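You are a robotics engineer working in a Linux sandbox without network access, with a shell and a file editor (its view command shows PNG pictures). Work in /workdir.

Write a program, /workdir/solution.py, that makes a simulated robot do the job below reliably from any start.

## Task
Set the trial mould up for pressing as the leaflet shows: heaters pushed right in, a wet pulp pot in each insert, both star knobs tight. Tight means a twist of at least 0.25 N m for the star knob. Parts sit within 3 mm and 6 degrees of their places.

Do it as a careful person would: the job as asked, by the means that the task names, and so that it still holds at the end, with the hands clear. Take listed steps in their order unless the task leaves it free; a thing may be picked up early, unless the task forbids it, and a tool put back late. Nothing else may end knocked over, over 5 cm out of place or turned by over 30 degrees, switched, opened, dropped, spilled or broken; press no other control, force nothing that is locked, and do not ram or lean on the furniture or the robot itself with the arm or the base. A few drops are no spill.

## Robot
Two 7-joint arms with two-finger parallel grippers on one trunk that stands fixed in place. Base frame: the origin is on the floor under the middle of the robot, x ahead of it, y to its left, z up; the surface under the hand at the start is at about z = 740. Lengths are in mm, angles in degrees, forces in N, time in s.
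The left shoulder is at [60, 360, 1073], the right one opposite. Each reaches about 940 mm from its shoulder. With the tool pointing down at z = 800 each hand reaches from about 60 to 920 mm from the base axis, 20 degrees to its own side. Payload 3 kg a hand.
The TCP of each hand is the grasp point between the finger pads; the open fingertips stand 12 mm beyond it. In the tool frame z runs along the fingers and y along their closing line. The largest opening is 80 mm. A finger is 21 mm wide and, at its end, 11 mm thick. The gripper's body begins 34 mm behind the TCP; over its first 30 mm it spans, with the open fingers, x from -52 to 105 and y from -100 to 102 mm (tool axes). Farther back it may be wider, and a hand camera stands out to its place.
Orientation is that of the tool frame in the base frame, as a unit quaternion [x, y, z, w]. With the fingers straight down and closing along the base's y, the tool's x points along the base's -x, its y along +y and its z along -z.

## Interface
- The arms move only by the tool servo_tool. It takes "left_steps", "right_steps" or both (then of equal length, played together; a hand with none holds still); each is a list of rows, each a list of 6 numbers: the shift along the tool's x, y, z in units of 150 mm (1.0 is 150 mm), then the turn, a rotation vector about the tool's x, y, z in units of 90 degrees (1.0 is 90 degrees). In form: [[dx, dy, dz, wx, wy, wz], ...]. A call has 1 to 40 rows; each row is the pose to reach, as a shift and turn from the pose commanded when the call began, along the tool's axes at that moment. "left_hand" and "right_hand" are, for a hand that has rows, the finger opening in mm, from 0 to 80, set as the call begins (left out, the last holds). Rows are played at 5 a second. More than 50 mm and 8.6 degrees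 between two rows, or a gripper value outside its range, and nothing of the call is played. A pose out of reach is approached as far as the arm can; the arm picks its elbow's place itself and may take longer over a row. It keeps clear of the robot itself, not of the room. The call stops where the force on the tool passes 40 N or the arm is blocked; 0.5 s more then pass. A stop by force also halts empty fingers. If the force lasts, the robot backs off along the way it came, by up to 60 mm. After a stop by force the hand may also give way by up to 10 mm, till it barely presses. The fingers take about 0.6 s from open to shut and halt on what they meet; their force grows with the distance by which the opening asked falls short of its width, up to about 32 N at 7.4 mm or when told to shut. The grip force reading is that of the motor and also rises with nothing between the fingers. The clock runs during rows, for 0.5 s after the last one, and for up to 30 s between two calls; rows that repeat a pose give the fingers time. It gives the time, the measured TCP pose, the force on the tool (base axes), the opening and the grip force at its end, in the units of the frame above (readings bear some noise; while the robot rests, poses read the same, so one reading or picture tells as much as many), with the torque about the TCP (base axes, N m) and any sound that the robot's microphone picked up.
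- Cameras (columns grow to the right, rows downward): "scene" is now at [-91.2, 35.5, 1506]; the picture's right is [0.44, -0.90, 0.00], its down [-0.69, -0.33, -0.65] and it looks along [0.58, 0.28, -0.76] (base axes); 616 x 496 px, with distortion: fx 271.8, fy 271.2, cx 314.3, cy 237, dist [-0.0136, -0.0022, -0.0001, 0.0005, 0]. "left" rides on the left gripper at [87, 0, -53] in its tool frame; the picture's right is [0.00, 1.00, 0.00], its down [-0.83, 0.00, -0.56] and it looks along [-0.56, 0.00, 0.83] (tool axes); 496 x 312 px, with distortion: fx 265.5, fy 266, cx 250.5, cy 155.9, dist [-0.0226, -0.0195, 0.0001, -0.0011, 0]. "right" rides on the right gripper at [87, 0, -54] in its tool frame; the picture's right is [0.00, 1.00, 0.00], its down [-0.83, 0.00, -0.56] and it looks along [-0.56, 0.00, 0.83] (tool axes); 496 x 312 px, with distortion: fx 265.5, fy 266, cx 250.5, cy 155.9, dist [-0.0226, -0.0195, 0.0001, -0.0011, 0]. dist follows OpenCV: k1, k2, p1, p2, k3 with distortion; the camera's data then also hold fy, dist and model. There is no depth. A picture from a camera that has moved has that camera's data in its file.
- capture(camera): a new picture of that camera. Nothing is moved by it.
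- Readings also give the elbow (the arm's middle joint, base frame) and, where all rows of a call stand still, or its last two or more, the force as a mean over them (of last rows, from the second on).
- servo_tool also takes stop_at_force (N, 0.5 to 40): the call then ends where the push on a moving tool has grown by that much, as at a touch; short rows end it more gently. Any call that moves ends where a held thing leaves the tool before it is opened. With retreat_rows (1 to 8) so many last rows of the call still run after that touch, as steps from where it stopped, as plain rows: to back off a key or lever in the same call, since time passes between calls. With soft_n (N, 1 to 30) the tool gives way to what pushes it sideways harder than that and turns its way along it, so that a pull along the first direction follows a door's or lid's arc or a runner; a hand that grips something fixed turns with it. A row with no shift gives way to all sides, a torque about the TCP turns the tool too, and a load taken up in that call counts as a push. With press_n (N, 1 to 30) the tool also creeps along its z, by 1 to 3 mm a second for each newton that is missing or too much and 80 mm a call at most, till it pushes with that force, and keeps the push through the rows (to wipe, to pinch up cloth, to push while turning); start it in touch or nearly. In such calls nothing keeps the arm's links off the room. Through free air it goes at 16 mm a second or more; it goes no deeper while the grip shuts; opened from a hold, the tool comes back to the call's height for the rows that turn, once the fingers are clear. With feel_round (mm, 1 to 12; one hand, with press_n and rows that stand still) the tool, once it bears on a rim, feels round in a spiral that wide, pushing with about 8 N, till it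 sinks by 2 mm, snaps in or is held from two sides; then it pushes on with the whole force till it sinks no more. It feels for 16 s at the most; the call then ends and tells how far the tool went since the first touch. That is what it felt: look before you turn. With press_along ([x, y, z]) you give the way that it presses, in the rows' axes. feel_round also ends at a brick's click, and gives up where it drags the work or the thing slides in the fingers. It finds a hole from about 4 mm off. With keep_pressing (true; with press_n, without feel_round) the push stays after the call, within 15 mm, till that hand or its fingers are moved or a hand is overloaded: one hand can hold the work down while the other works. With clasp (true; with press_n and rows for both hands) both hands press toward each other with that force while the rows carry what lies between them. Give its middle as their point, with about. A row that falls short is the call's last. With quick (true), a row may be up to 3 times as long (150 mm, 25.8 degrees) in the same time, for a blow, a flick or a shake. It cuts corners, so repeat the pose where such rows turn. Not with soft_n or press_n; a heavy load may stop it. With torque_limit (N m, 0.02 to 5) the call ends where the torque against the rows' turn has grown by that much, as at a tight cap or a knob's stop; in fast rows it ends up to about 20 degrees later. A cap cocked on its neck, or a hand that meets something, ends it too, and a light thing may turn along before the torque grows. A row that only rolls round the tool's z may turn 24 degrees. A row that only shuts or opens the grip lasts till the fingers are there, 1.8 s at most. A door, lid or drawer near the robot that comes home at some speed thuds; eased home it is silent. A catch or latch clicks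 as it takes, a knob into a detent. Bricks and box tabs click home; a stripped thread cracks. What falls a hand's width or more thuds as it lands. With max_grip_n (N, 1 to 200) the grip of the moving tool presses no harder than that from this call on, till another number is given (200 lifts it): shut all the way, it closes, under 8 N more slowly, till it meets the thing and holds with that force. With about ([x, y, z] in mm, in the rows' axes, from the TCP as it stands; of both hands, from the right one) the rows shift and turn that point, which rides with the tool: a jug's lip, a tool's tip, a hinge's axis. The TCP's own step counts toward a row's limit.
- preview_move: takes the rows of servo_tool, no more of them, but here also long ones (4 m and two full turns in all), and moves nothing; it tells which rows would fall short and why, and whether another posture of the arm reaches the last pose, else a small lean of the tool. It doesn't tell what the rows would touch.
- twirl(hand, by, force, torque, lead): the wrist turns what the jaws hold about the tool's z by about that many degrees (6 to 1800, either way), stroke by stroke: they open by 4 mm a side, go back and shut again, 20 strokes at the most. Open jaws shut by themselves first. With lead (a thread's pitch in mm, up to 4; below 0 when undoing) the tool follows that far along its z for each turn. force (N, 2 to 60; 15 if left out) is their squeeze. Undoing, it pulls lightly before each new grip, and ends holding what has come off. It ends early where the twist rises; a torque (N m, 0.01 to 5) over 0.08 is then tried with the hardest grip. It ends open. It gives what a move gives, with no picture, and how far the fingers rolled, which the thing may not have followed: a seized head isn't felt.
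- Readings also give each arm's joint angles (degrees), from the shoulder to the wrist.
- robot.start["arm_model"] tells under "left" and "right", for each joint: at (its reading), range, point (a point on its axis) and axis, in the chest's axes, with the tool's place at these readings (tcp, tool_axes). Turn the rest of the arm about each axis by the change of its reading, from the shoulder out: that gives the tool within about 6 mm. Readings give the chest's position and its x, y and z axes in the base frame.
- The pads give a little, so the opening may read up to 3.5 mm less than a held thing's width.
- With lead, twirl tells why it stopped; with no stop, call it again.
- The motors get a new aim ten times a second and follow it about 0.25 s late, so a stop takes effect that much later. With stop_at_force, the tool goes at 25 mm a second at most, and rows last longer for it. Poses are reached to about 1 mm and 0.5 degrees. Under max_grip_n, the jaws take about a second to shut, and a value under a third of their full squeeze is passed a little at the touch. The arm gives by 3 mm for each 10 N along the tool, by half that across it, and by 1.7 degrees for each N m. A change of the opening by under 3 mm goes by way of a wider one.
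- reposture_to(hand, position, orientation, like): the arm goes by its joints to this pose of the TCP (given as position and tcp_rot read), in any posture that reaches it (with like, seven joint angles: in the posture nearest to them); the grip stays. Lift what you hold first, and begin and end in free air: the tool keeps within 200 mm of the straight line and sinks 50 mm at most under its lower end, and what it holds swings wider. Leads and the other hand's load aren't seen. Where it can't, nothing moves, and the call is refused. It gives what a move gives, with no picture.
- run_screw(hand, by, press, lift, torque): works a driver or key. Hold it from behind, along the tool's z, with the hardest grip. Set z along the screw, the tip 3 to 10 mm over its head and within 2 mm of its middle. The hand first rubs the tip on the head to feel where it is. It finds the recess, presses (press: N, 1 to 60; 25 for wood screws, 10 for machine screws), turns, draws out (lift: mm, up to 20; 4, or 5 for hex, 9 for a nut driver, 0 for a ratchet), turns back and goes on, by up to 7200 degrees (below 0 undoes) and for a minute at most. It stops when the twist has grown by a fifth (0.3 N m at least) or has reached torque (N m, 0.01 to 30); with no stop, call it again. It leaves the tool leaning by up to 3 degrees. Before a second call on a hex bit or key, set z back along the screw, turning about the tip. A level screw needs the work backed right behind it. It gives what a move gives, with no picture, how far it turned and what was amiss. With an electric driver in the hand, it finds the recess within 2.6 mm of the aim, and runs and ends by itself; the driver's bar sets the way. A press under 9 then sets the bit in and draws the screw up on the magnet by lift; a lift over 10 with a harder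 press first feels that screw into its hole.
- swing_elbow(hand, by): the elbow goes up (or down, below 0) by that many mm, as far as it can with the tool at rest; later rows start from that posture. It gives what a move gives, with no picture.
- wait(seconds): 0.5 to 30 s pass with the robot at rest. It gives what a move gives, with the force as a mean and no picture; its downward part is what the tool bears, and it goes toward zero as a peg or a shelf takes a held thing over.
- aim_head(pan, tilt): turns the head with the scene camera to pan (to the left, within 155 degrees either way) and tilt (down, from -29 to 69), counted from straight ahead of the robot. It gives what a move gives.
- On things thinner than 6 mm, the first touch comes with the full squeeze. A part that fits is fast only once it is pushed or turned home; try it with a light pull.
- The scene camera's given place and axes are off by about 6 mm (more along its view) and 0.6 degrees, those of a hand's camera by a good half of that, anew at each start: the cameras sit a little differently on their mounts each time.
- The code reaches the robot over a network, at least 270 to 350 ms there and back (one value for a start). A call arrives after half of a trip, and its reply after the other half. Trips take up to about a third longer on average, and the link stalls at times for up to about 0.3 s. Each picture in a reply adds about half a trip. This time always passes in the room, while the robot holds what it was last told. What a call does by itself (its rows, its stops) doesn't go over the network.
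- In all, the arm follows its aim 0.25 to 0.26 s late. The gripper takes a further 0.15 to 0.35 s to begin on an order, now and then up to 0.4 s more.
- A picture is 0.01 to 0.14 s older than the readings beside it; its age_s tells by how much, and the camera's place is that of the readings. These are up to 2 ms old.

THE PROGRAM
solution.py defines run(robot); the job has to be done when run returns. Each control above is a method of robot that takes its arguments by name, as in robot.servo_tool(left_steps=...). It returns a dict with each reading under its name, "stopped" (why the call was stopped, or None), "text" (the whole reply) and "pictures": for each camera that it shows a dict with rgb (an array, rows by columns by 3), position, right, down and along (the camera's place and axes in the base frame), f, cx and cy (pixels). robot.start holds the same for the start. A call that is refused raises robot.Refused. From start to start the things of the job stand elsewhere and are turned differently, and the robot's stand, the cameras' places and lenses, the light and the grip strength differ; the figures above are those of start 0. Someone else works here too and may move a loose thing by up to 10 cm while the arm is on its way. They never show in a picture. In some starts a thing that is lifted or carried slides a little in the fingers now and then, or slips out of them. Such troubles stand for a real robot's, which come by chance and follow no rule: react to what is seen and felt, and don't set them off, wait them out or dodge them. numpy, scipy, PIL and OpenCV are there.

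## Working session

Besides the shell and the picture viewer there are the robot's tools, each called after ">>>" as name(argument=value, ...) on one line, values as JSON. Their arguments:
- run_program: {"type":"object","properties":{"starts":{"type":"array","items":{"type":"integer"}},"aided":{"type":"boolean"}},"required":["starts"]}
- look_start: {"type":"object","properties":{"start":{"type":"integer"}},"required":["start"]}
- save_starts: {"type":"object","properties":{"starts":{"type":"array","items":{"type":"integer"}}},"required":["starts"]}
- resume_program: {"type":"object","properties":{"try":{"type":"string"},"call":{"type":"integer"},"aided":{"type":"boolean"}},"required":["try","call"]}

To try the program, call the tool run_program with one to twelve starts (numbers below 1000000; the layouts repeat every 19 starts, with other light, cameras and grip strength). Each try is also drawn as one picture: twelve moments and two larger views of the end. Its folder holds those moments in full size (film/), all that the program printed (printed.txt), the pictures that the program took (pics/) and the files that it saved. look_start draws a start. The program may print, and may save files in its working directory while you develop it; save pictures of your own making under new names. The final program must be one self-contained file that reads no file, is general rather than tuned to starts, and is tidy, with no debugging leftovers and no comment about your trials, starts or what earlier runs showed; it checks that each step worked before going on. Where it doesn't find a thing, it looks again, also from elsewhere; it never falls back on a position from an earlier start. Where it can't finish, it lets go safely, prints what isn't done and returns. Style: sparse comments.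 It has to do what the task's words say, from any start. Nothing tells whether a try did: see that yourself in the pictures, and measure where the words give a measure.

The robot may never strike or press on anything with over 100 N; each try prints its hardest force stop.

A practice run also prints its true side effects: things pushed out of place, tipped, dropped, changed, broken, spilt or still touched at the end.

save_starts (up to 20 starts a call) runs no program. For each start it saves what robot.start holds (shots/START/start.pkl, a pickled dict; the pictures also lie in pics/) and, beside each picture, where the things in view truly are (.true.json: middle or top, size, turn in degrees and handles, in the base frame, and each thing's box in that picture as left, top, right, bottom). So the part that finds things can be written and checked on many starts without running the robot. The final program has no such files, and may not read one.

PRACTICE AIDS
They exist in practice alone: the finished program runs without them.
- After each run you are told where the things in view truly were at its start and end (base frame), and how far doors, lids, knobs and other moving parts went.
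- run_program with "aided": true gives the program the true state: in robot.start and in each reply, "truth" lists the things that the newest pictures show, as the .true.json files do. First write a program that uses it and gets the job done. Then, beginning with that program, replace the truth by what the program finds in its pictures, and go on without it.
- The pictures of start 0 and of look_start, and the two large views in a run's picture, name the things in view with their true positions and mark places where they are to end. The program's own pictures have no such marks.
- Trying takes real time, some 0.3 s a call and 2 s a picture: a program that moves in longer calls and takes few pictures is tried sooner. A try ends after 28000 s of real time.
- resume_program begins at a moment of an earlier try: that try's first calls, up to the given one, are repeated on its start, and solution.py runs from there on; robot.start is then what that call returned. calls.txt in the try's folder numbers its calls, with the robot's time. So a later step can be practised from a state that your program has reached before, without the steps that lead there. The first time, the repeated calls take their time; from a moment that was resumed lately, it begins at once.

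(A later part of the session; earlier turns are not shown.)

```bash
cd /workdir && cat src/f_arm.py src/e_bench.py
```

```text
# ---------------------------------------------------------------- arms

class Setback(Exception):
    """A step went wrong in a way that a fresh look and another try may mend."""


@dataclass(eq=False)
class Grasp:
    """A way to hold a part: the tool's pose, and the lean and roll at which the part then is as in its seat."""
    part: Part
    pose: np.ndarray
    level: float
    bank: float = 0.0

    @property
    def by_edge(self):
        return abs(self.bank) > 45

    @property
    def width(self):
        return 11.0 if self.by_edge else 2 * self.part.kind.radius

    @property
    def opening(self):
        return 34.0 if self.by_edge else self.part.kind.opening

    @property
    def offset(self):
        """The part's place in the tool's frame; the fingers centre it."""
        x, y, z = (self.part.place - self.pose[:3]) @ tool_axes(*self.pose[3:])
        return vec(x, 5 * np.sign(self.bank), 29.5) if self.by_edge else vec(x, y * (self.bank != 0), z)

    @property
    def solid(self):
        return (self.carried(self.pose).solid() - self.pose[:3]) @ tool_axes(*self.pose[3:])

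    @property
    def approach(self):
        return shifted(self.pose, -(70 if self.part.kind is PLATE else 48) * tool_axes(*self.pose[3:])[:, 2])

    @property
    def upright_lean(self):
        """The lean at which the part can be left on the table as it is in its seat, or None."""
        lean = float(np.clip(self.level, -56, 28))
        return lean if abs(lean - self.level) < (3 if self.part.kind is SENSOR else 13) else None

    def resembles(self, pose):
        change = self.pose - pose
        return norm(change[:3]) < 12 and abs(wrap(change[3], 180)) < 25 and norm(change[4:]) < 6

    def placing(self, place, *angles):
        """The tool's pose that puts the part's place there."""
        return np.r_[place - tool_axes(*angles) @ self.offset, angles]

    def carried(self, pose):
        """The part with the tool at a pose."""
        twist = self.part.yaw - self.pose[3] if self.part.kind not in ROUND else 0.0
        tilt = vec(self.level - pose[4], pose[5] - self.bank) * np.cos(np.radians(twist))
        return Part(self.part.kind, pose[:3] + tool_axes(*pose[3:]) @ self.offset, pose[3] + twist, *tilt)

    def roll_over(self, pose):
        """From a pose with the plate's punches on the table: poses that tilt it as far as the hand can go,
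        the pose to which a loose finger then pushes it over, and the plate on its punches."""
        start, pivot, poses = self.carried(pose), vec(0, -PUNCH_TIP, -PUNCH_DEPTH), []
        for tilt in (58, 54, 50, 46, 0):
            plate = replace(start, roll=tilt)
            plate.place = start.place + (start.axes - plate.axes) @ pivot
            poses.append(self.placing(plate.place, pose[3], 0, np.sign(self.bank) * (90 - tilt)))
        return poses[:-1], shifted(poses[-2], plate.axes @ vec(0, 48, -1)), plate


class Arm:
    """One arm, with the pose last commanded; its yaw isn't wrapped."""

    def __init__(self, robot, name):
        self.robot, self.name = robot, name
        self.side = 1 if name == "left" else -1
        self.shoulder = vec(60, 360 * self.side, 1073)
        self.reply = robot.start
        self.mount, self.tint = NOMINAL_MOUNT, np.zeros(3)
        self.load = None
        self.adopt_reading()

    def reading(self, key):
        return self.reply[f"{self.name}_{key}"]

    @property
    def measured(self):
        return vec(*self.reading("position")), Rotation.from_quat(self.reading("tcp_rot")).as_matrix()

    @property
    def position(self):
        return self.pose[:3]

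    @property
    def axes(self):
        return tool_axes(*self.pose[3:])

    @property
    def width(self):
        return self.reading("gripper_width")

    def adopt_reading(self):
        position, axes = self.measured
        self.pose = np.r_[position, tool_angles(axes)]
        wrist = bearing(position - self.shoulder) + self.side * self.reading("joint angles")[6]
        self.pose[3] = wrist + wrap(self.pose[3] - wrist)
        self.anchored = False

    def spare_reach(self, point, *angles):
        fingers = tool_axes(*angles)[:, 2] if angles else -EZ
        flange = point - 210 * fingers - self.shoulder
        outward = flange - (flange @ fingers) * fingers
        return 700 - norm(flange - 88 * outward / norm(outward))

    def middle_yaw(self, point):
        """The yaw in the middle of the wrist's roll."""
        return bearing(point[:3] - self.shoulder) - 45 * self.side

    def unwound(self, pose):
        middle = self.middle_yaw(pose)
        return np.r_[pose[:3], middle + wrap(pose[3] - middle), pose[4:]]

    def strain(self, pose):
        """A cost that grows toward the limits of the arm's reach and its wrist's roll."""
        spare, roll = self.spare_reach(pose[:3], *pose[3:]), abs(pose[3] - self.middle_yaw(pose)) + norm(pose[4:]) / 2
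        if not 0 < spare < 545 or roll > 154:
            return np.inf
        return max(0, 40 - spare, spare - 490) / 4 + max(0, roll - 120) / 4

    def rows(self, poses):
        back = self.axes.T
        return [[*(back @ (pose[:3] - self.position) / 150), *(rotvec(back @ tool_axes(*pose[3:])) / 90)] for pose in poses]

    def took(self, reply, pose):
        """Notes a move's reply; returns why the move didn't end at its pose, or None."""
        self.reply, self.pose = reply, np.array(pose)
        DBG.move(self)  #DBG
        position, axes = self.measured
        short = norm(position - self.position) > 9 or norm(rotvec(axes @ self.axes.T)) > 5
        if reply["stopped"] or short or "out of reach" in reply["text"]:
            self.adopt_reading()
        self.check_load()
        return reply["stopped"] or ("it fell short" if short else None)

    def play(self, poses, opening=None, **options):
        """Plays poses as rows and returns why they were stopped, or None."""
        if opening is not None and abs(opening - self.width) > 2:
            options[f"{self.name}_hand"] = float(opening)
        while len(poses):
            # A row's turn counts from the call's first pose, so a call stays under half a turn.
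            count = next((i for i, pose in enumerate(poses) if i == 40 or norm((pose - self.pose)[3:]) > 165), len(poses))
            batch, poses = poses[:count], poses[count:]
            reply = self.robot.servo_tool(**{f"{self.name}_steps": self.rows(batch)}, **options)
            stopped = self.took(reply, batch[-1])
            options.pop(f"{self.name}_hand", None)
            if "press_n" in options or "soft_n" in options:
                self.adopt_reading()
            if stopped:
                return stopped
        return None

    def check_load(self):
        if self.load and (self.width < self.load.width - 9 or "left the tool" in self.reply["text"]):
            kind, self.load = self.load.part.kind, None
            raise Setback(f"the {kind.name} slipped from the fingers")

    def move(self, poses, opening=None):
        stopped = self.play(poses, opening)
        if stopped:
            raise Setback(f"the {self.name} arm stopped: {stopped}")

    def line(self, goal, step=45.0, eased=True, start=None):
        """Poses along a straight line to a pose or a point."""
        start = self.pose if start is None else start
        way = np.r_[goal, start[len(goal):]] - start
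        count = max(1, int(np.ceil(max(norm(way[:3]) / step, norm(way[3:]) / 7.2) * (1.5 if eased else 1))))
        share = np.arange(1, count + 1)[:, None] / count
        return list(start + way * (share * share * (3 - 2 * share) if eased else share))

    def glide(self, goal, step=20.0):
        self.move(self.line(goal, step))

    def rise(self, z):
        if z > self.pose[2]:
            self.glide(at_height(self.pose, z), 30)

    def touch(self, goal, force, slow=0.0):
        """Goes toward a point, the last `slow` mm of the way slowly; True if the hand met something."""
        start, way = self.pose, goal[:3] - self.position
        brake = shifted(start, way * max(0, 1 - slow / norm(way)))
        rows = self.line(brake, 4.5, False) * (slow < norm(way)) + self.line(goal[:3], 1.6, False, brake) * (slow > 0)
        stopped = self.play(rows, stop_at_force=force)
        if stopped and "as was asked" in stopped:
            self.pose = shifted(start, way * ((self.position - start[:3]) @ way) / (way @ way))
        return bool(stopped)

    def set_fingers(self, opening, **options):
        self.play([self.pose] * 3, opening, **options)

    def grip(self, grasp):
        """Shuts the fingers on a part; False, with them open again, if it isn't between them."""
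        self.play([self.pose] * 4, 0, max_grip_n=8 if grasp.part.kind is POT else 200)
        if -7 < self.width - grasp.width < 3:
            self.load = replace(grasp, pose=np.r_[self.best_position(), self.pose[3:]])
            return True
        self.set_fingers(grasp.opening)
        return False

    def release(self):
        grasp, self.load = self.load, None
        self.set_fingers(min(grasp.opening, 66))

    def anchor(self):
        """Makes the commanded pose exactly known again; high up, also brings a drifted elbow back."""
        joints, outward = vec(*self.reading("joint angles")), bearing(self.position - self.shoulder)
        if self.pose[2] > 885 and abs(joints[2]) > 20:
            upright = vec(-self.side * outward, joints[1] * np.cos(np.radians(joints[2])), 0, joints[3], 0, joints[5],
                          self.side * (self.pose[3] - outward))
            joints += (upright - joints) * min(1, 40 / abs(joints[2]))
        elif self.anchored:
            return
        try:
            reply = self.robot.reposture_to(hand=self.name, position=self.position.tolist(), like=joints.tolist(),
                                            orientation=Rotation.from_matrix(self.axes).as_quat().tolist())
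        except self.robot.Refused:
            return
        self.anchored = True
        self.took(reply, self.pose)

    def best_position(self):
        """Both the reading and the aim tell where the tool is."""
        error = self.measured[0] - self.position
        return self.position + error * (0.7 if self.anchored and norm(error) < 4 else 1.0)

    def look(self):
        picture = self.robot.capture(camera=self.name)
        DBG.picture(self, picture)  #DBG
        axes = turn((0.7 if self.anchored else 1.0) * rotvec(self.measured[1] @ self.axes.T)) @ self.axes
        view = View(picture["pictures"][self.name], self.best_position(), axes, self.width, self.mount)
        view.set_tint(self.tint)
        return view


# ---------------------------------------------------------------- the bench

CLUTTER_HEIGHT = 30.0


def hand_boxes(opening, load=None, shut=False):
    """The hand and its load, as boxes (low corner, high corner) in the tool's frame."""
    boxes = [((-33, -102, -300), (33, 102, -34)), ((-52, -80, -300), (62, 80, -38)),
             ((62, -62, -300), (85, 62, -38)), ((85, -42, -300), (108, 42, -38)), ((-62, -75, -300), (62, 75, -100))]
    for side, (outer, front) in product((-1, 1), ((14.5, 12), (21, -4), (27, -13))):
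        low, high = sorted((side * opening / 2 * (not shut), side * (opening / 2 + outer)))
        boxes.append(((-10.5, low, -40), (10.5, high, front)))
    if load is not None:
        boxes.append((load.min(0), load.max(0)))
    return np.array(boxes, float)


def box_corners(boxes):
    return np.stack([boxes[:, ends, range(3)] for ends in product((0, 1), repeat=3)], 1)


def lowest(pose, boxes):
    return pose[2] + (box_corners(boxes) @ tool_axes(*pose[3:])[2]).min()


def clearance(cloud, pose, boxes):
    near = cloud[np.linalg.norm(cloud[:, :2] - pose[:2], axis=1) < 300]
    local = ((near - pose[:3]) @ tool_axes(*pose[3:]))[:, None]
    gaps = np.maximum(np.maximum(boxes[:, 0] - local, local - boxes[:, 1]), 0)
    return float(np.sqrt((gaps ** 2).sum(-1).min(initial=1e4)))


def passing_height(cloud, pose, boxes):
    """The lowest TCP height at which the hand passes well over everything."""
    near = cloud[np.linalg.norm(cloud[:, :2] - pose[:2], axis=1) < 300]
    local = ((near - at_height(pose, 0)) @ turn(pose[3] * EZ))[:, None]
    solids = box_corners(boxes) @ tool_axes(0, *pose[4:]).T
    low, high = solids.min(1), solids.max(1)
    under = ((local[..., :2] > low[:, :2] - 16) & (local[..., :2] < high[:, :2] + 16)).all(-1)
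    return max(TABLE + 70, ((local[..., 2] - low[:, 2] + 12) * under).max(initial=0))


class Bench:
    """What is known of the table: the base, loose parts, the leaflet, clutter and free room."""

    def __init__(self):
        self.grid = Grid(vec(640, 200, TABLE), (440, 760), 4)
        self.base, self.parts, self.leaflet = None, [], None
        self.free = np.zeros(self.grid.points.shape[:2], bool)
        self.clutter = self.wall = np.empty((0, 3))

    def loose(self, kind):
        return [part for part in self.parts if part.kind is kind]

    def left_to_fit(self, kind):
        return kind.count - sum(fitted is kind for fitted, _ in self.base.fitted)

    def beside_base(self, view):
        mask = view.clear.copy()
        for solid in [self.base.block(), *self.base.solids(1)]:
            view.paint(mask, solid)
        return mask

    def detect(self, view, kind, lying=False):
        """Loose parts of a kind in one picture."""
        if not self.left_to_fit(kind):
            return []
        found = find_heaters(view) if kind is HEATER else (find_lying if lying else find_round)(view, kind)
        mask = self.beside_base(view)
        return [part for part in found if view.sees((part.middle + kind.height / 2 * EZ)[None], mask)[0]
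                and not self.in_bore(part) and self.before_leaflet(part.place)]

    def in_bore(self, part):
        x, y, _ = self.base.local(part.place + 70 * part.axis)
        return part.kind is HEATER and abs(x) < 54 and abs(y) < 132

    def before_leaflet(self, point):
        if self.leaflet is None:
            return True
        depth, side, _ = (point - self.leaflet[0]) @ turn(self.leaflet[1] * EZ)
        return depth < 0 or abs(side) > 210

    def locate_base(self, views):
        if self.base and self.base.refit(views, (5, 3, 1.5)):
            return True
        for place, yaw in find_base(views, () if self.base and self.left_to_fit(INSERT) < INSERT.count else POCKETS):
            base = Base(place, yaw)
            if self.base:
                base.fitted, base.seats = self.base.fitted, self.base.seats
            if base.refit(views, (5, 3, 1.5)):
                self.base = base
                return True
        return False

    def gather(self, views, kind, near=None):
        """A kind's parts in the pictures; fallen ones are sought where too few stand, or none at a given place."""
        apart = max(1.6 * kind.radius, 24)
        found = distinct([part for view in views for part in self.detect(view, kind)], apart)
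        enough = (len(found) >= self.left_to_fit(kind) if near is None
                  else any(norm(part.middle - near) < apart for part in found))
        if kind.body and not enough:
            fallen = distinct([part for view in views for part in self.detect(view, kind, lying=True)], apart)
            found += [part for part in fallen if all(norm(part.middle - other.middle) > apart for other in found)]
        return found[:self.left_to_fit(kind)]

    def rebuild(self, views):
        """Takes everything in afresh from pictures of the whole table."""
        points = self.grid.points
        seen = np.array([view.sees(points) for view in views])
        tones = np.array([view.sample(view.tone, view.project(points)) for view in views])
        self.free = (seen & coloured(tones, "table")).any(0)
        self.find_leaflet((seen & coloured(tones, "pale")).any(0) & ~self.free)
        self.parts = [part for kind in (HEATER, *ROUND) for part in self.gather(views, kind)]
        if self.left_to_fit(PLATE):
            plate = find_plate(views, [self.base.block(3)])
            self.parts += [plate] * bool(plate)
        busy = np.zeros_like(self.free)
        for view in views:
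            mask = view.clear.copy()
            for solid in [self.base.block(5), *self.base.solids(5), *(p.solid(5) for p in self.parts + self.base.parts())]:
                view.paint(mask, solid)
            busy |= view.sees(points, mask)
        labels, _ = ndimage.label(ndimage.binary_opening(self.free, iterations=2))
        largest = labels == np.bincount(labels[labels > 0]).argmax()
        table = np.zeros(largest.shape, np.uint8)
        cv2.fillConvexPoly(table, cv2.convexHull(cv2.findNonZero(largest.astype(np.uint8))), 1)
        self.free &= table > 0
        busy = ndimage.binary_opening(busy & ~self.free & ndimage.binary_erosion(table, iterations=3))
        self.clutter = points[busy] + CLUTTER_HEIGHT * EZ

    def find_leaflet(self, white):
        """The leaflet stands like a tent: a long white foot with free table before and beside it."""
        sheet = Grid(vec(35, 0, 0), (25, 200), 25).points.reshape(-1, 3)
        front = segment((-8, -210, 0), (-8, 210, 0), 16)[0]
        sides = np.array([(x, y, 0) for x in (10, 30) for y in (-220, 220)], float)
        best = 1.3
        for yaw in range(-44, 45, 2):
            back = turn(yaw * EZ).T
            score = sum(weight * self.grid.total(field.astype(np.float32), offsets @ back) / len(offsets)
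                        for weight, field, offsets in ((1, white, sheet), (1, self.free, front), (0.3, self.free, sides)))
            cell = np.unravel_index(score.argmax(), score.shape)
            if score[cell] > best:
                best, self.leaflet = score[cell], (self.grid.points[cell], yaw)
        DBG.log("leaflet", self.leaflet, best)  #DBG
        if self.leaflet:
            face = [(z / 2.75 - 3, y, z) for z in range(0, 271, 10) for y in range(-216, 217, 12)]
            rear = [(193 - x, y, z) for x, y, z in face[::2]]
            self.wall = self.leaflet[0] + np.array(face + rear) @ turn(self.leaflet[1] * EZ).T

    def update(self, view, sought):
        """Takes in the loose parts of one picture; returns those of the sought part's kind."""
        mask, shown = self.beside_base(view), {}
        for kind in (HEATER, *ROUND):
            shown[kind] = self.gather([view], kind, sought.middle) if kind is sought.kind else self.detect(view, kind)
        if sought.kind is PLATE:
            plate = refine_plate([view], sought)
            plate = plate if plate.score > 0.6 else find_plate([view], [self.base.block(3)])
            shown[PLATE] = [plate] * bool(plate)
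        for kind, found in shown.items():
            others = [p for p in self.loose(kind) if all(norm((p.middle - f.middle)[:2]) > 22 for f in found)]
            others.sort(key=lambda part: view.sees(part.top(), mask).mean())
            self.parts = [p for p in self.parts if p.kind is not kind] + (found + others)[:self.left_to_fit(kind)]
        return [part for part in shown[sought.kind] if part in self.parts]

    def cloud(self, without=None, clutter=True):
        """Points on top of everything that the hand could meet."""
        return np.vstack([self.base.top(), self.wall, self.clutter[:len(self.clutter) * clutter],
                          *(part.top() for part in self.parts if part is not without)])

    def route(self, start, end, boxes, step):
        """Poses from above `start` to above `end`, low but over everything."""
        cloud, options = self.cloud(), []
        for gap in (None, 40, 110, 170) if self.leaflet else (None,):
            stops = [start, end]
            if gap:
                back = heading(self.leaflet[1])
                stops[1:1] = [shifted(pose, -back * max(0, (pose[:3] - self.leaflet[0]) @ back + gap)) for pose in stops]
            stops = np.array(stops)
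            steps = np.diff(stops, axis=0)
            marks = np.r_[0, np.cumsum(np.maximum(np.linalg.norm(steps[:, :2], axis=1),
                                                  step / 7 * np.linalg.norm(steps[:, 3:], axis=1)) + 1e-3)]
            way = np.linspace(0, marks[-1], int(marks[-1] / step) + 2)
            poses = np.column_stack([np.interp(way, marks, column) for column in stops.T])
            need = np.array([passing_height(cloud, pose, boxes) for pose in poses])
            need[[0, -1]] = np.maximum(need[[0, -1]], stops[[0, -1], 2])
            z = (need - 0.9 * np.abs(way[:, None] - way)).max(1)
            poses[:, 2] = np.minimum(np.maximum.accumulate(z), np.maximum.accumulate(z[::-1])[::-1])
            options.append((poses[:, 2].max() + 0.1 * marks[-1], len(options), poses))
            if poses[:, 2].max() < max(start[2], end[2], 905) + 1:
                break
        return min(options)[2]

    def take(self, part):
        self.parts.remove(part)
        if part.kind in ROUND or part.tipped:
            cells = np.rint((part.solid(8) - self.grid.points[0, 0])[:, 1::-1] / self.grid.step).astype(np.int32)
            self.free = cv2.fillConvexPoly(self.free.astype(np.uint8), cv2.convexHull(cells), 1) > 0

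    def is_free(self, points):
        cells = np.rint((points - self.grid.points[0, 0])[:, :2] / self.grid.step).astype(int)
        return self.free[tuple(np.clip(cells, 0, np.array(self.free.shape) - 1).T)].all()

    def free_spots(self, radius, near):
        """Places on open table away from the base and its heater lanes, the nearest first."""
        points = self.grid.points[::4, ::4]
        room = ndimage.distance_transform_edt(self.free)[::4, ::4] * self.grid.step
        x, y, _ = np.moveaxis(np.abs(self.base.local(points) + 55 * EX), -1, 0)
        spots = points[(room > radius + 26) & ((x > 150 + radius) | (y > 170 + radius))]
        for part in self.parts:
            gaps = np.linalg.norm(spots[:, None, :2] - part.top()[:, :2], axis=2).min(1, initial=np.inf)
            spots = spots[gaps > radius + 36]
        return spots[np.argsort(np.linalg.norm(spots - near, axis=1))]
```

```bash
cd /workdir && cat src/d_find.py
```

```text
# ---------------------------------------------------------------- parts

@dataclass(frozen=True)
class Kind:
    name: str
    count: int
    radius: float         # half of what the fingers hold
    height: float
    grip: float           # TCP above the part's place
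    opening: float
    flanks: tuple = ()    # straight runs of a turned part: from (along, radius) to (along, radius)
    arcs: tuple = ()      # (along, radius) of the edges round it
    rims: tuple = ()      # radii of the round edges on its top
    colours: tuple = ()   # (radius, colour) on its top
    body: tuple = ()      # (along, colour) of the middle of its coloured side


HEATER = Kind("heater", 3, 9, 9, 3.5, 36, ((-13, 8.87, 12.7, 8.87), (13, 6, 82, 6)),
              ((-8.14, 9.22), (-4.35, 9.22), (12.7, 8.87), (82.1, 5.5)))
SENSOR = Kind("sensor", 1, 7.5, 38, 28, 36, ((0, 3, 11, 3), (15, 7.4, 38, 7.4)), ((0, 2.8), (15, 7), (38, 6.8)),
              (6.8,), ((3.5, "green"),), (26.5, "green"))
INSERT = Kind("insert", 3, 26, 40, 30, 72, ((0, 26, 40, 26),), ((0, 25.6), (40, 25.6)),
              (20, 25.6), ((23, "brass"), (16, "brass")), (20, "brass"))
POT = Kind("pot", 3, 24, 32, 31, 66, ((0, 14.3, 29, 20.7), (29, 24, 32, 24)), ((0, 14), (32, 24)),
           (18.4, 24), ((21.2, "pulp"),), (20, "beige"))
SLEEVE = Kind("sleeve", 2, 12.5, 36, 30, 45, ((0, 12.2, 36, 12.2),), ((0, 12), (36, 12)),
              (8.1, 12), ((10, "blue"),), (18, "blue"))
PLATE = Kind("punch plate", 1, 24, 0, -6.5, 62)
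KNOB = Kind("star knob", 2, 19, 17, 14, 56, ((0, 19, 17, 19),), (), (4.4, 8.6), ((6.5, "brass"), (13, "black")))
ROUND = SENSOR, INSERT, POT, SLEEVE, KNOB

CRADLE_AXIS = 764.0
HEATER_RESTS = (CRADLE_AXIS, 0.0), (TABLE + 9, 2.0)  # height and pitch, in the cradle and on the table
PUNCHES, PUNCH_DEPTH, PUNCH_TIP = (-64, 0, 64), 39.0, 10.5


@dataclass(eq=False)
class Part:
    """`place` is a round part's foot, a heater's head, or the middle of the plate's top face."""
    kind: Kind
    place: np.ndarray
    yaw: float = 0.0
    pitch: float = 0.0
    roll: float = 0.0
    score: float = 1.0

    @property
    def axes(self):
        return Rotation.from_euler("ZYX", (self.yaw, self.pitch, self.roll), degrees=True).as_matrix()

    @property
    def axis(self):
        return self.axes[:, 2 if self.kind in ROUND else 0]

    @property
    def middle(self):
        return self.place + self.axis * (self.kind.height / 2 if self.kind in ROUND else 0)

    @property
    def tipped(self):
        return self.axes[2, 2] < 0.85

    def rings(self, margin=0.0, spacing=100.0):
        u, v = (self.axes[:, :2] if self.kind in ROUND else self.axes[:, 1:]).T
        stations = [station for a, ra, b, rb in self.kind.flanks
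                    for station in np.linspace((a - margin, ra), (b + margin, rb), int((b - a) / spacing) + 2)]
        return np.vstack([circle(self.place + along * self.axis, r + margin, 8 + 4 * int(r / 6), u, v)[0]
                          for along, r in stations])

    def solid(self, margin=0.0):
        """Points whose hull holds the part."""
        if self.kind is not PLATE:
            return self.rings(margin)
        x, y = 126 + margin, 24 + margin
        tips = corners((-77, -PUNCH_TIP, -PUNCH_DEPTH), (77, PUNCH_TIP, -PUNCH_DEPTH))
        return self.place + np.vstack([corners((-x, -y, -10 - margin), (x, y, margin)), tips]) @ self.axes.T

    def top(self):
        """Points all over the part's upper side."""
        if self.kind is HEATER or self.kind in ROUND and self.tipped:
            return self.rings(spacing=8)
        if self.kind is PLATE:
            face = Grid(np.zeros(3), (126, 24), 6).points.reshape(-1, 3)
            tips = [circle(vec(x, 0, -PUNCH_DEPTH), PUNCH_TIP, 8)[0] for x in PUNCHES]
            points = np.vstack([face, face - 10 * EZ, *tips])
        else:
            points = np.vstack([circle(self.kind.height * EZ, r, int(1.5 * r) + 4)[0]
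                                for r in np.arange(self.kind.radius, 0, -7)])
        return self.place + points @ self.axes.T

    def on_table(self):
        return replace(self, place=self.place + (TABLE - self.solid()[:, 2].min()) * EZ)


def distinct(parts, apart):
    kept = []
    for part in sorted(parts, key=lambda p: -p.score):
        if all(norm((part.middle - other.middle)[:2]) > apart for other in kept):
            kept.append(part)
    return kept


def field_of_view(view, z, step, reach=330):
    """A raster over what a picture shows of a level, out to `reach` from under the camera."""
    coarse = Grid(at_height(view.eye, z), reach, 10).points
    shown = coarse[view.sees(coarse) & (np.linalg.norm((coarse - view.eye)[..., :2], axis=-1) < reach)]
    low, high = (shown.min(0), shown.max(0)) if len(shown) else (coarse[0, 0], coarse[0, 0])
    return Grid((low + high) / 2, (high - low)[:2] / 2 + 20, step)


def rim_edges(kind, foot):
    return join([circle(foot + kind.height * EZ, r, 16 + int(r)) for r in kind.rims])


def find_round(view, kind, foot=TABLE, around=None, span=20, least=0.68):
    """Upright parts of a kind with their foot at a given height."""
    top, step = foot + kind.height, 1.0 if kind.radius < 20 else 1.5
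    grid = field_of_view(view, top, step) if around is None else Grid(at_height(around, top), span + 30, step)
    level = Level(view, grid)
    colour = np.mean([level.colour_score(circle(0, r, 16)[0], c) for r, c in kind.colours], axis=0)
    if colour.max() < 0.6:
        return []
    edge, seen = level.edge_score(*rim_edges(kind, np.zeros(3)))
    score = edge * np.minimum(colour / 0.8, 1) * (colour > 0.6) * (seen > 0.6) * np.sqrt(seen)
    parts = [Part(kind, at_height(grid.points[cell], foot), score=float(score[cell]))
             for cell in grid.peaks(score, least, 8)]
    return [p for p in distinct(parts, max(1.6 * kind.radius, 24)) if around is None or norm((p.place - around)[:2]) < span]


def refine_round(views, part):
    place, share, _ = fit_edges(views, lambda view, p: rim_edges(part.kind, at_height(p, part.place[2])),
                                part.place[:2], 3.0, (3, 1.5))
    return Part(part.kind, at_height(place, part.place[2]), score=share)


def facing_frame(view, point, axis):
    """Across an axis as the camera sees it, and from the axis toward the camera."""
    side = np.cross(axis, view.eye - point)
    side /= norm(side)
    return side, np.cross(side, axis)


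def outline(view, part, length=np.inf):
    """The edges of a turned part that lies on its side, up to a length along it."""
    kind, axis = part.kind, part.axis
    side, front = facing_frame(view, part.place, axis)
    distance, along = (view.eye - part.place) @ np.c_[front, axis]
    edges = []
    for (a, ra, b, rb), sign in product(kind.flanks, (-1, 1)):
        ahead = (ra + (rb - ra) * (along - a) / (b - a)) / distance
        if b < length:
            out = sign * np.sqrt(max(1 - ahead ** 2, 0)) * side + np.clip(ahead, -1, 1) * front
            edges.append(segment(part.place + (a + 1) * axis + ra * out, part.place + (b - 1) * axis + rb * out,
                                 min(14, int((b - a) / 2.5) + 1)))
    angles = np.radians(np.linspace(-60, 60, 9))[:, None]
    edges += [(part.place + station * axis + r * (np.cos(angles) * front + np.sin(angles) * side),
               np.cos(angles) * side - np.sin(angles) * front) for station, r in kind.arcs if station < length]
    for r in kind.rims:
        points, tangents = circle(part.place + kind.height * axis, r, 12, side, front)
        edges.append((points, tangents * (along - kind.height > 0.3 * distance)))
    return join(edges)


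def refine_lying(view, part, spread, length=np.inf, reaches=(3, 2, 1.5)):
    """Fits place, yaw and pitch, within the given uncertainties."""
    p, share, _ = fit_edges([view], lambda _, q: outline(view, Part(part.kind, q[:3], *q[3:]), length),
                            (*part.place, part.yaw, part.pitch), vec(*spread), reaches)
    return Part(part.kind, p[:3], *p[3:], score=share)


def blobs(view, mask, z, least, most):
    """The middle pixels of patches whose area, if they are at the height z, is within bounds."""
    _, _, stats, centres = cv2.connectedComponentsWithStats(mask * view.clear)
    for area, pixel in zip(stats[1:, cv2.CC_STAT_AREA], centres[1:]):
        distance = norm(view.on_level(pixel, z) - view.eye)
        if distance < 480 and least < area * (distance / view.focal[0]) ** 2 < most:
            yield pixel


def rate_heater(view, heater, length=np.inf):
    score, seen = view.support(*outline(view, heater, length))
    front = facing_frame(view, heater.place, heater.axis)[1]
    tone = view.sample(view.tone, view.project(heater.place + 9 * front + vec(-6.3, 0, 4, 8)[:, None] * heater.axis))
    white = coloured(tone[1:], "pale") & (tone[1:, 0] > tone[0, 0] + 0.15)
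    return float(score * seen * white.mean())


def find_heaters(view):
    """Heaters, by their red bands. Only from close by do their height and pitch show."""
    def guess(z, yaw, pitch=0.0):
        front = facing_frame(view, view.on_level(band, z + 6), heading(yaw))[1]
        heater = Part(HEATER, view.on_level(band, z + 7 * front[2]) - 7 * front + 6.3 * heading(yaw), yaw, pitch)
        return replace(heater, score=rate_heater(view, heater))

    found, redness = [], view.tone[..., 1]
    bands = coloured(view.tone, "red") & (redness > 0.6 * ndimage.maximum_filter(redness, 13))
    for band in blobs(view, bands, CRADLE_AXIS + 6, 12, 170):
        rough = max((guess(CRADLE_AXIS, yaw) for yaw in range(-180, 180, 6)), key=lambda heater: heater.score)
        if rough.score < 0.2:
            continue
        close = norm(rough.place - view.eye) < 185
        attitudes = product((749, 757, 765, 773), (-10, 0, 10)) if close else [(CRADLE_AXIS, 0)]
        guesses = [max((guess(z, rough.yaw + yaw, pitch) for yaw in range(-9, 10, 3)), key=lambda heater: heater.score)
                   for z, pitch in attitudes]
        fits = [refine_lying(view, heater, (5, 5, 6, 4, 6) if close else (3, 3, 0.1, 3, 0.1))
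                for heater in sorted(guesses, key=lambda heater: -heater.score)[:3]]
        best = max(fits, key=lambda heater: heater.score)
        for z, pitch in HEATER_RESTS if close else ():
            if abs(best.place[2] - z) < 4.5 and abs(best.pitch - pitch) < 4:
                place = view.on_level(view.project(best.place), z)
                best = refine_lying(view, Part(HEATER, place, best.yaw, pitch), (3, 3, 0.1, 3, 0.1))
        found.append(replace(best, score=rate_heater(view, best)))
    return distinct([heater for heater in found if heater.score > 0.35], 15)


def find_lying(view, kind):
    """Round parts that have fallen over on the table."""
    def rated(part):
        return replace(part, score=float(np.prod(view.support(*outline(view, part)))))

    def guess(yaw):
        part = Part(kind, np.zeros(3), yaw, 71.0 if kind is POT else 90.0).on_table()
        body = part.place + along * part.axis
        return rated(replace(part, place=part.place + view.on_level(pixel, body[2]) - body))

    along, colour = kind.body
    found, area = [], 4 * kind.radius * (kind.height - along)
    mask = cv2.morphologyEx(coloured(view.tone, colour).astype(np.uint8), cv2.MORPH_CLOSE, np.ones((3, 3)))
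    for pixel in blobs(view, mask, TABLE + kind.radius, 0.5 * area, 2.4 * area):
        guesses = [max(map(guess, range(yaw, yaw + 45, 5)), key=lambda part: part.score) for yaw in range(0, 360, 45)]
        fits = [rated(refine_lying(view, part, (4, 4, 0.1, 8, 0.1), reaches=(5, 3, 1.5)))
                for part in sorted(guesses, key=lambda part: -part.score)[:4]]
        DBG.log("lying", kind.name, [(round(f.yaw), round(f.score, 2)) for f in fits])  #DBG
        found.append(max(fits, key=lambda part: part.score))
    return [part for part in found if part.score > 0.5]


def plate_face():
    border = [segment((-122, y, 0), (122, y, 0), 24) for y in (-23.8, 23.8)]
    border += [segment((x, -21, 0), (x, 21, 0), 8) for x in (-125.7, 125.7)]
    marks = [circle(vec(x, 0, 0), r, 12) for x, r in ((-110, 8.3), (-64, 4.5), (0, 4.5), (64, 4.5), (110, 8.3))]
    return join(border), join(marks)


def plate_edges(view, p):
    axes = Part(PLATE, p[:3], *p[3:]).axes
    eye = (view.eye - p[:3]) @ axes
    facing = eye / norm(eye)
    border, (marks, tangents) = plate_face()
    edges = [(border[0], border[1] * ((eye[2] > 0) | ((border[0] * eye)[:, 1:2] > 23.7 ** 2))),
             (marks, tangents * (facing[2] > 0.3))]
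    for side in (-1, 1):
        lower, tangents = segment((-122, 23.8 * side, -10), (122, 23.8 * side, -10), 16)
        edges.append((lower, tangents * (facing[1] * side > 0.35)))
        for x in PUNCHES:
            out = side * heading(bearing(eye - x * EX) + 90)
            flank, tangents = segment(vec(x, 0, -20) + 15.3 * out, vec(x, 0, -34) + 12 * out, 6)
            rise = (-10 - flank[:, 2:]) / np.maximum(eye[2] - flank[:, 2:], 1e-3)
            past_slab = abs(flank[:, 1:2] + rise * (eye[1] - flank[:, 1:2])) > 25
            edges.append((flank, tangents * past_slab * (abs(eye[1]) > 1.8 * abs(eye[2]))))
    points, tangents = join(edges)
    return p[:3] + points @ axes.T, tangents @ axes.T


def match_pattern(level, pattern, inside, colour, yaws):
    """The best place and yaw on a level for a pattern of edges around a coloured area."""
    best = 0.0, None, None
    area = (coloured(level.tone, colour) * level.seen).sum() * level.grid.step ** 2
    for yaw in yaws if area > 1500 else ():
        back = turn(yaw * EZ).T
        edge, seen = level.edge_score(pattern[0] @ back, pattern[1] @ back)
        score = edge * np.sqrt(seen) * (seen > 0.55) * level.colour_score(inside @ back, colour)
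        cell = np.unravel_index(score.argmax(), score.shape)
        if score[cell] > best[0]:
            best = float(score[cell]), level.grid.points[cell], float(yaw)
    return best


def refine_plate(views, part):
    spread = vec(4, 4, 1, 3, 0.5, 2) if part.tipped else vec(4, 4, 4, 3, 2, 2)
    p, share, count = fit_edges(views, plate_edges, (*part.place, part.yaw, part.pitch, part.roll), spread, (4, 2.5, 1.5))
    return Part(PLATE, p[:3], *p[3:], score=share * min(1, count / 60))


def find_plate(views, keep_out):
    """The punch plate, lying on its punches or tipped onto a long edge; None if it isn't seen."""
    face = np.array([(x, y, 0) for x in range(-100, 101, 40) for y in (-15, 15)], float)
    rim = join([segment((-122, y, 0), (122, y, 0), 24) for y in (-4.6, 4.6)]
               + [segment((x, -3, 0), (x, 3, 0), 3) for x in (-126, 126)])
    for tipped in (False, True):
        pattern, inside = (rim, face[::2] * EX) if tipped else (join(plate_face()), face)
        guesses = []
        for view in views:
            level = Level(view, field_of_view(view, 786.0 if tipped else 782.0, 2.5))
            for solid in keep_out:
                level.blank(view, solid)
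            score, place, yaw = match_pattern(level, pattern, inside, "steel", np.arange(-90, 90, 2.5))
            if score > 0.25 and tipped:
                guesses += [Part(PLATE, place - 14 * heading(a + 90) - 20 * EZ, a, 0, 65, score) for a in (yaw, yaw + 180)]
            elif score > 0.25:
                guesses.append(Part(PLATE, place, yaw, score=score))
        plates = [refine_plate(views, guess) for guess in sorted(guesses, key=lambda g: -g.score)[:6]]
        DBG.log("plates", [(p.place.round(), round(p.score, 2), np.round([p.yaw, p.pitch, p.roll])) for p in plates])  #DBG
        best = max(plates, key=lambda plate: plate.score, default=None)
        if best and best.score > 0.6:
            return best
    return None


def misplacement(view, part):
    """How far from its place a picture shows a part; infinite if it isn't seen near there."""
    if part.kind is HEATER:
        drawn = [replace(part, place=part.place - out * part.axis) for out in np.arange(-2.0, 72.0)]
        best = max(drawn, key=lambda heater: rate_heater(view, heater, 13))
        best = refine_lying(view, best, (2, 2, 0.1, 0.1, 0.1), 13)
        places = [best.place] if rate_heater(view, best, 13) > 0.4 else []
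    elif part.kind is PLATE:
        plate = refine_plate([view], part)
        places = [plate.place] if plate.score > 0.6 and norm(rotvec(plate.axes @ part.axes.T)) < 4 else []
    else:
        places = [refine_round([view], found).place
                  for found in find_round(view, part.kind, part.place[2], part.place, least=0.38)]
    DBG.log("misplaced", part.kind.name, [place - part.place for place in places])  #DBG
    return min((norm(place - part.place) for place in places), default=np.inf)


# ---------------------------------------------------------------- the mould's base

BASE_TOP = 792.0
POCKETS, POSTS = (-64.0, 0.0, 64.0), (-110.0, 110.0)
# In the leaflet's order.
SEATS = {HEATER: [(-63.0, y, 764.0) for y in POCKETS], SENSOR: [(-38.0, -32.0, 781.0)],
         INSERT: [(0.0, y, 780.0) for y in POCKETS], POT: [(0.0, y, 794.0) for y in POCKETS],
         SLEEVE: [(0.0, y, BASE_TOP) for y in POSTS], PLATE: [(0.0, 0.0, 838.0)], KNOB: [(0.0, y, 838.0) for y in POSTS]}


def base_face(pockets):
    edges = [segment((x, -125, -0.7), (x, 125, -0.7), 24) for x in (-49.8, 49.8)]
    edges += [segment((-46, y, -0.7), (46, y, -0.7), 12) for y in (-129.6, 129.6)]
    edges += [circle(vec(x, y, 0), 4.7, 16) for x in (-37, 37) for y in (-116, 116)]
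    return join(edges + [circle(vec(0, y, 0), 27.1, 24) for y in pockets])


class Base:
    """The mould's base: x runs along the heater bores, y along the row of pockets."""

    def __init__(self, centre, yaw):
        self.centre, self.yaw = at_height(centre, 0), yaw
        self.fitted, self.seats = [], dict(SEATS)

    def next_seat(self, kind):
        return next(seat for seat in self.seats[kind] if (kind, seat) not in self.fitted)

    def put_off_lanes_near(self, points):
        self.seats[HEATER] = sorted(SEATS[HEATER], key=lambda seat: -sum(norm(self.point(*seat) - p) for p in points))

    def point(self, x, y, z):
        return self.centre + turn(self.yaw * EZ) @ vec(x, y, z)

    def local(self, point):
        return (point - self.centre) @ turn(self.yaw * EZ)

    def parts(self):
        return [Part(kind, self.point(*seat), yaw=self.yaw + 90 * (kind is PLATE)) for kind, seat in self.fitted]

    def solids(self, margin=0.0):
        """What stands on the base."""
        posts = [drum(self.point(0, y, BASE_TOP), 8 + margin, 55 + margin) for y in POSTS]
        return posts + [part.solid(margin) for part in self.parts() if part.kind is not HEATER]

    def block(self, margin=0.0):
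        box = corners((-54 - margin, -132 - margin, TABLE), (54 + margin, 132 + margin, BASE_TOP + margin))
        return np.array([self.point(*corner) for corner in box])

    def top(self):
        face = Grid(vec(0, 0, BASE_TOP), (52, 130), 6.5).points.reshape(-1, 3) @ turn(self.yaw * EZ).T + self.centre
        posts = [circle(self.point(0, y, z), r, 8)[0] for y in POSTS for z, r in ((815, 8), (834, 8), (847, 4))]
        return np.vstack([face, *posts, *(part.top() for part in self.parts())])

    def refit(self, views, reaches=(4, 2, 1.5)):
        """Corrects the pose from pictures; False where they don't show the base here."""
        face = base_face([y for y in POCKETS if not any(kind is INSERT and seat[1] == y for kind, seat in self.fitted)])
        masks = [view.clear.copy() for view in views]
        for view, mask in zip(views, masks):
            for solid in self.solids(2.5):
                view.paint(mask, solid)

        def model(view, p):
            back = turn(p[2] * EZ).T
            return face[0] @ back + vec(p[0], p[1], BASE_TOP + p[3]), face[1] @ back

        p, share, count = fit_edges(views, model, (*self.centre[:2], self.yaw, 0), vec(5, 5, 2, 0.5), reaches, masks)
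        DBG.log("base fit", p, round(share, 2), count)  #DBG
        if share < 0.6 or count < 35:
            return False
        shift, twist = vec(p[0], p[1], 0) - self.centre, p[2] - self.yaw
        weight = 1.0 if norm(shift) > 2.5 or abs(twist) > 1 else min(count / 280, 1.0)
        self.centre, self.yaw = self.centre + weight * shift, self.yaw + weight * twist
        return True


def find_base(views, pockets=POCKETS):
    """Candidates for the base's pose, the best first."""
    inside = np.array([(x, y, 0) for x in (-44, 44) for y in range(-100, 101, 25)], float)
    found = [match_pattern(Level(view, field_of_view(view, BASE_TOP, 2.5)), base_face(pockets), inside, "steel",
                           range(-45, 46, 3)) for view in views]
    return [(place, yaw) for score, place, yaw in sorted(found, key=lambda f: -f[0]) if score > 0.25]
```

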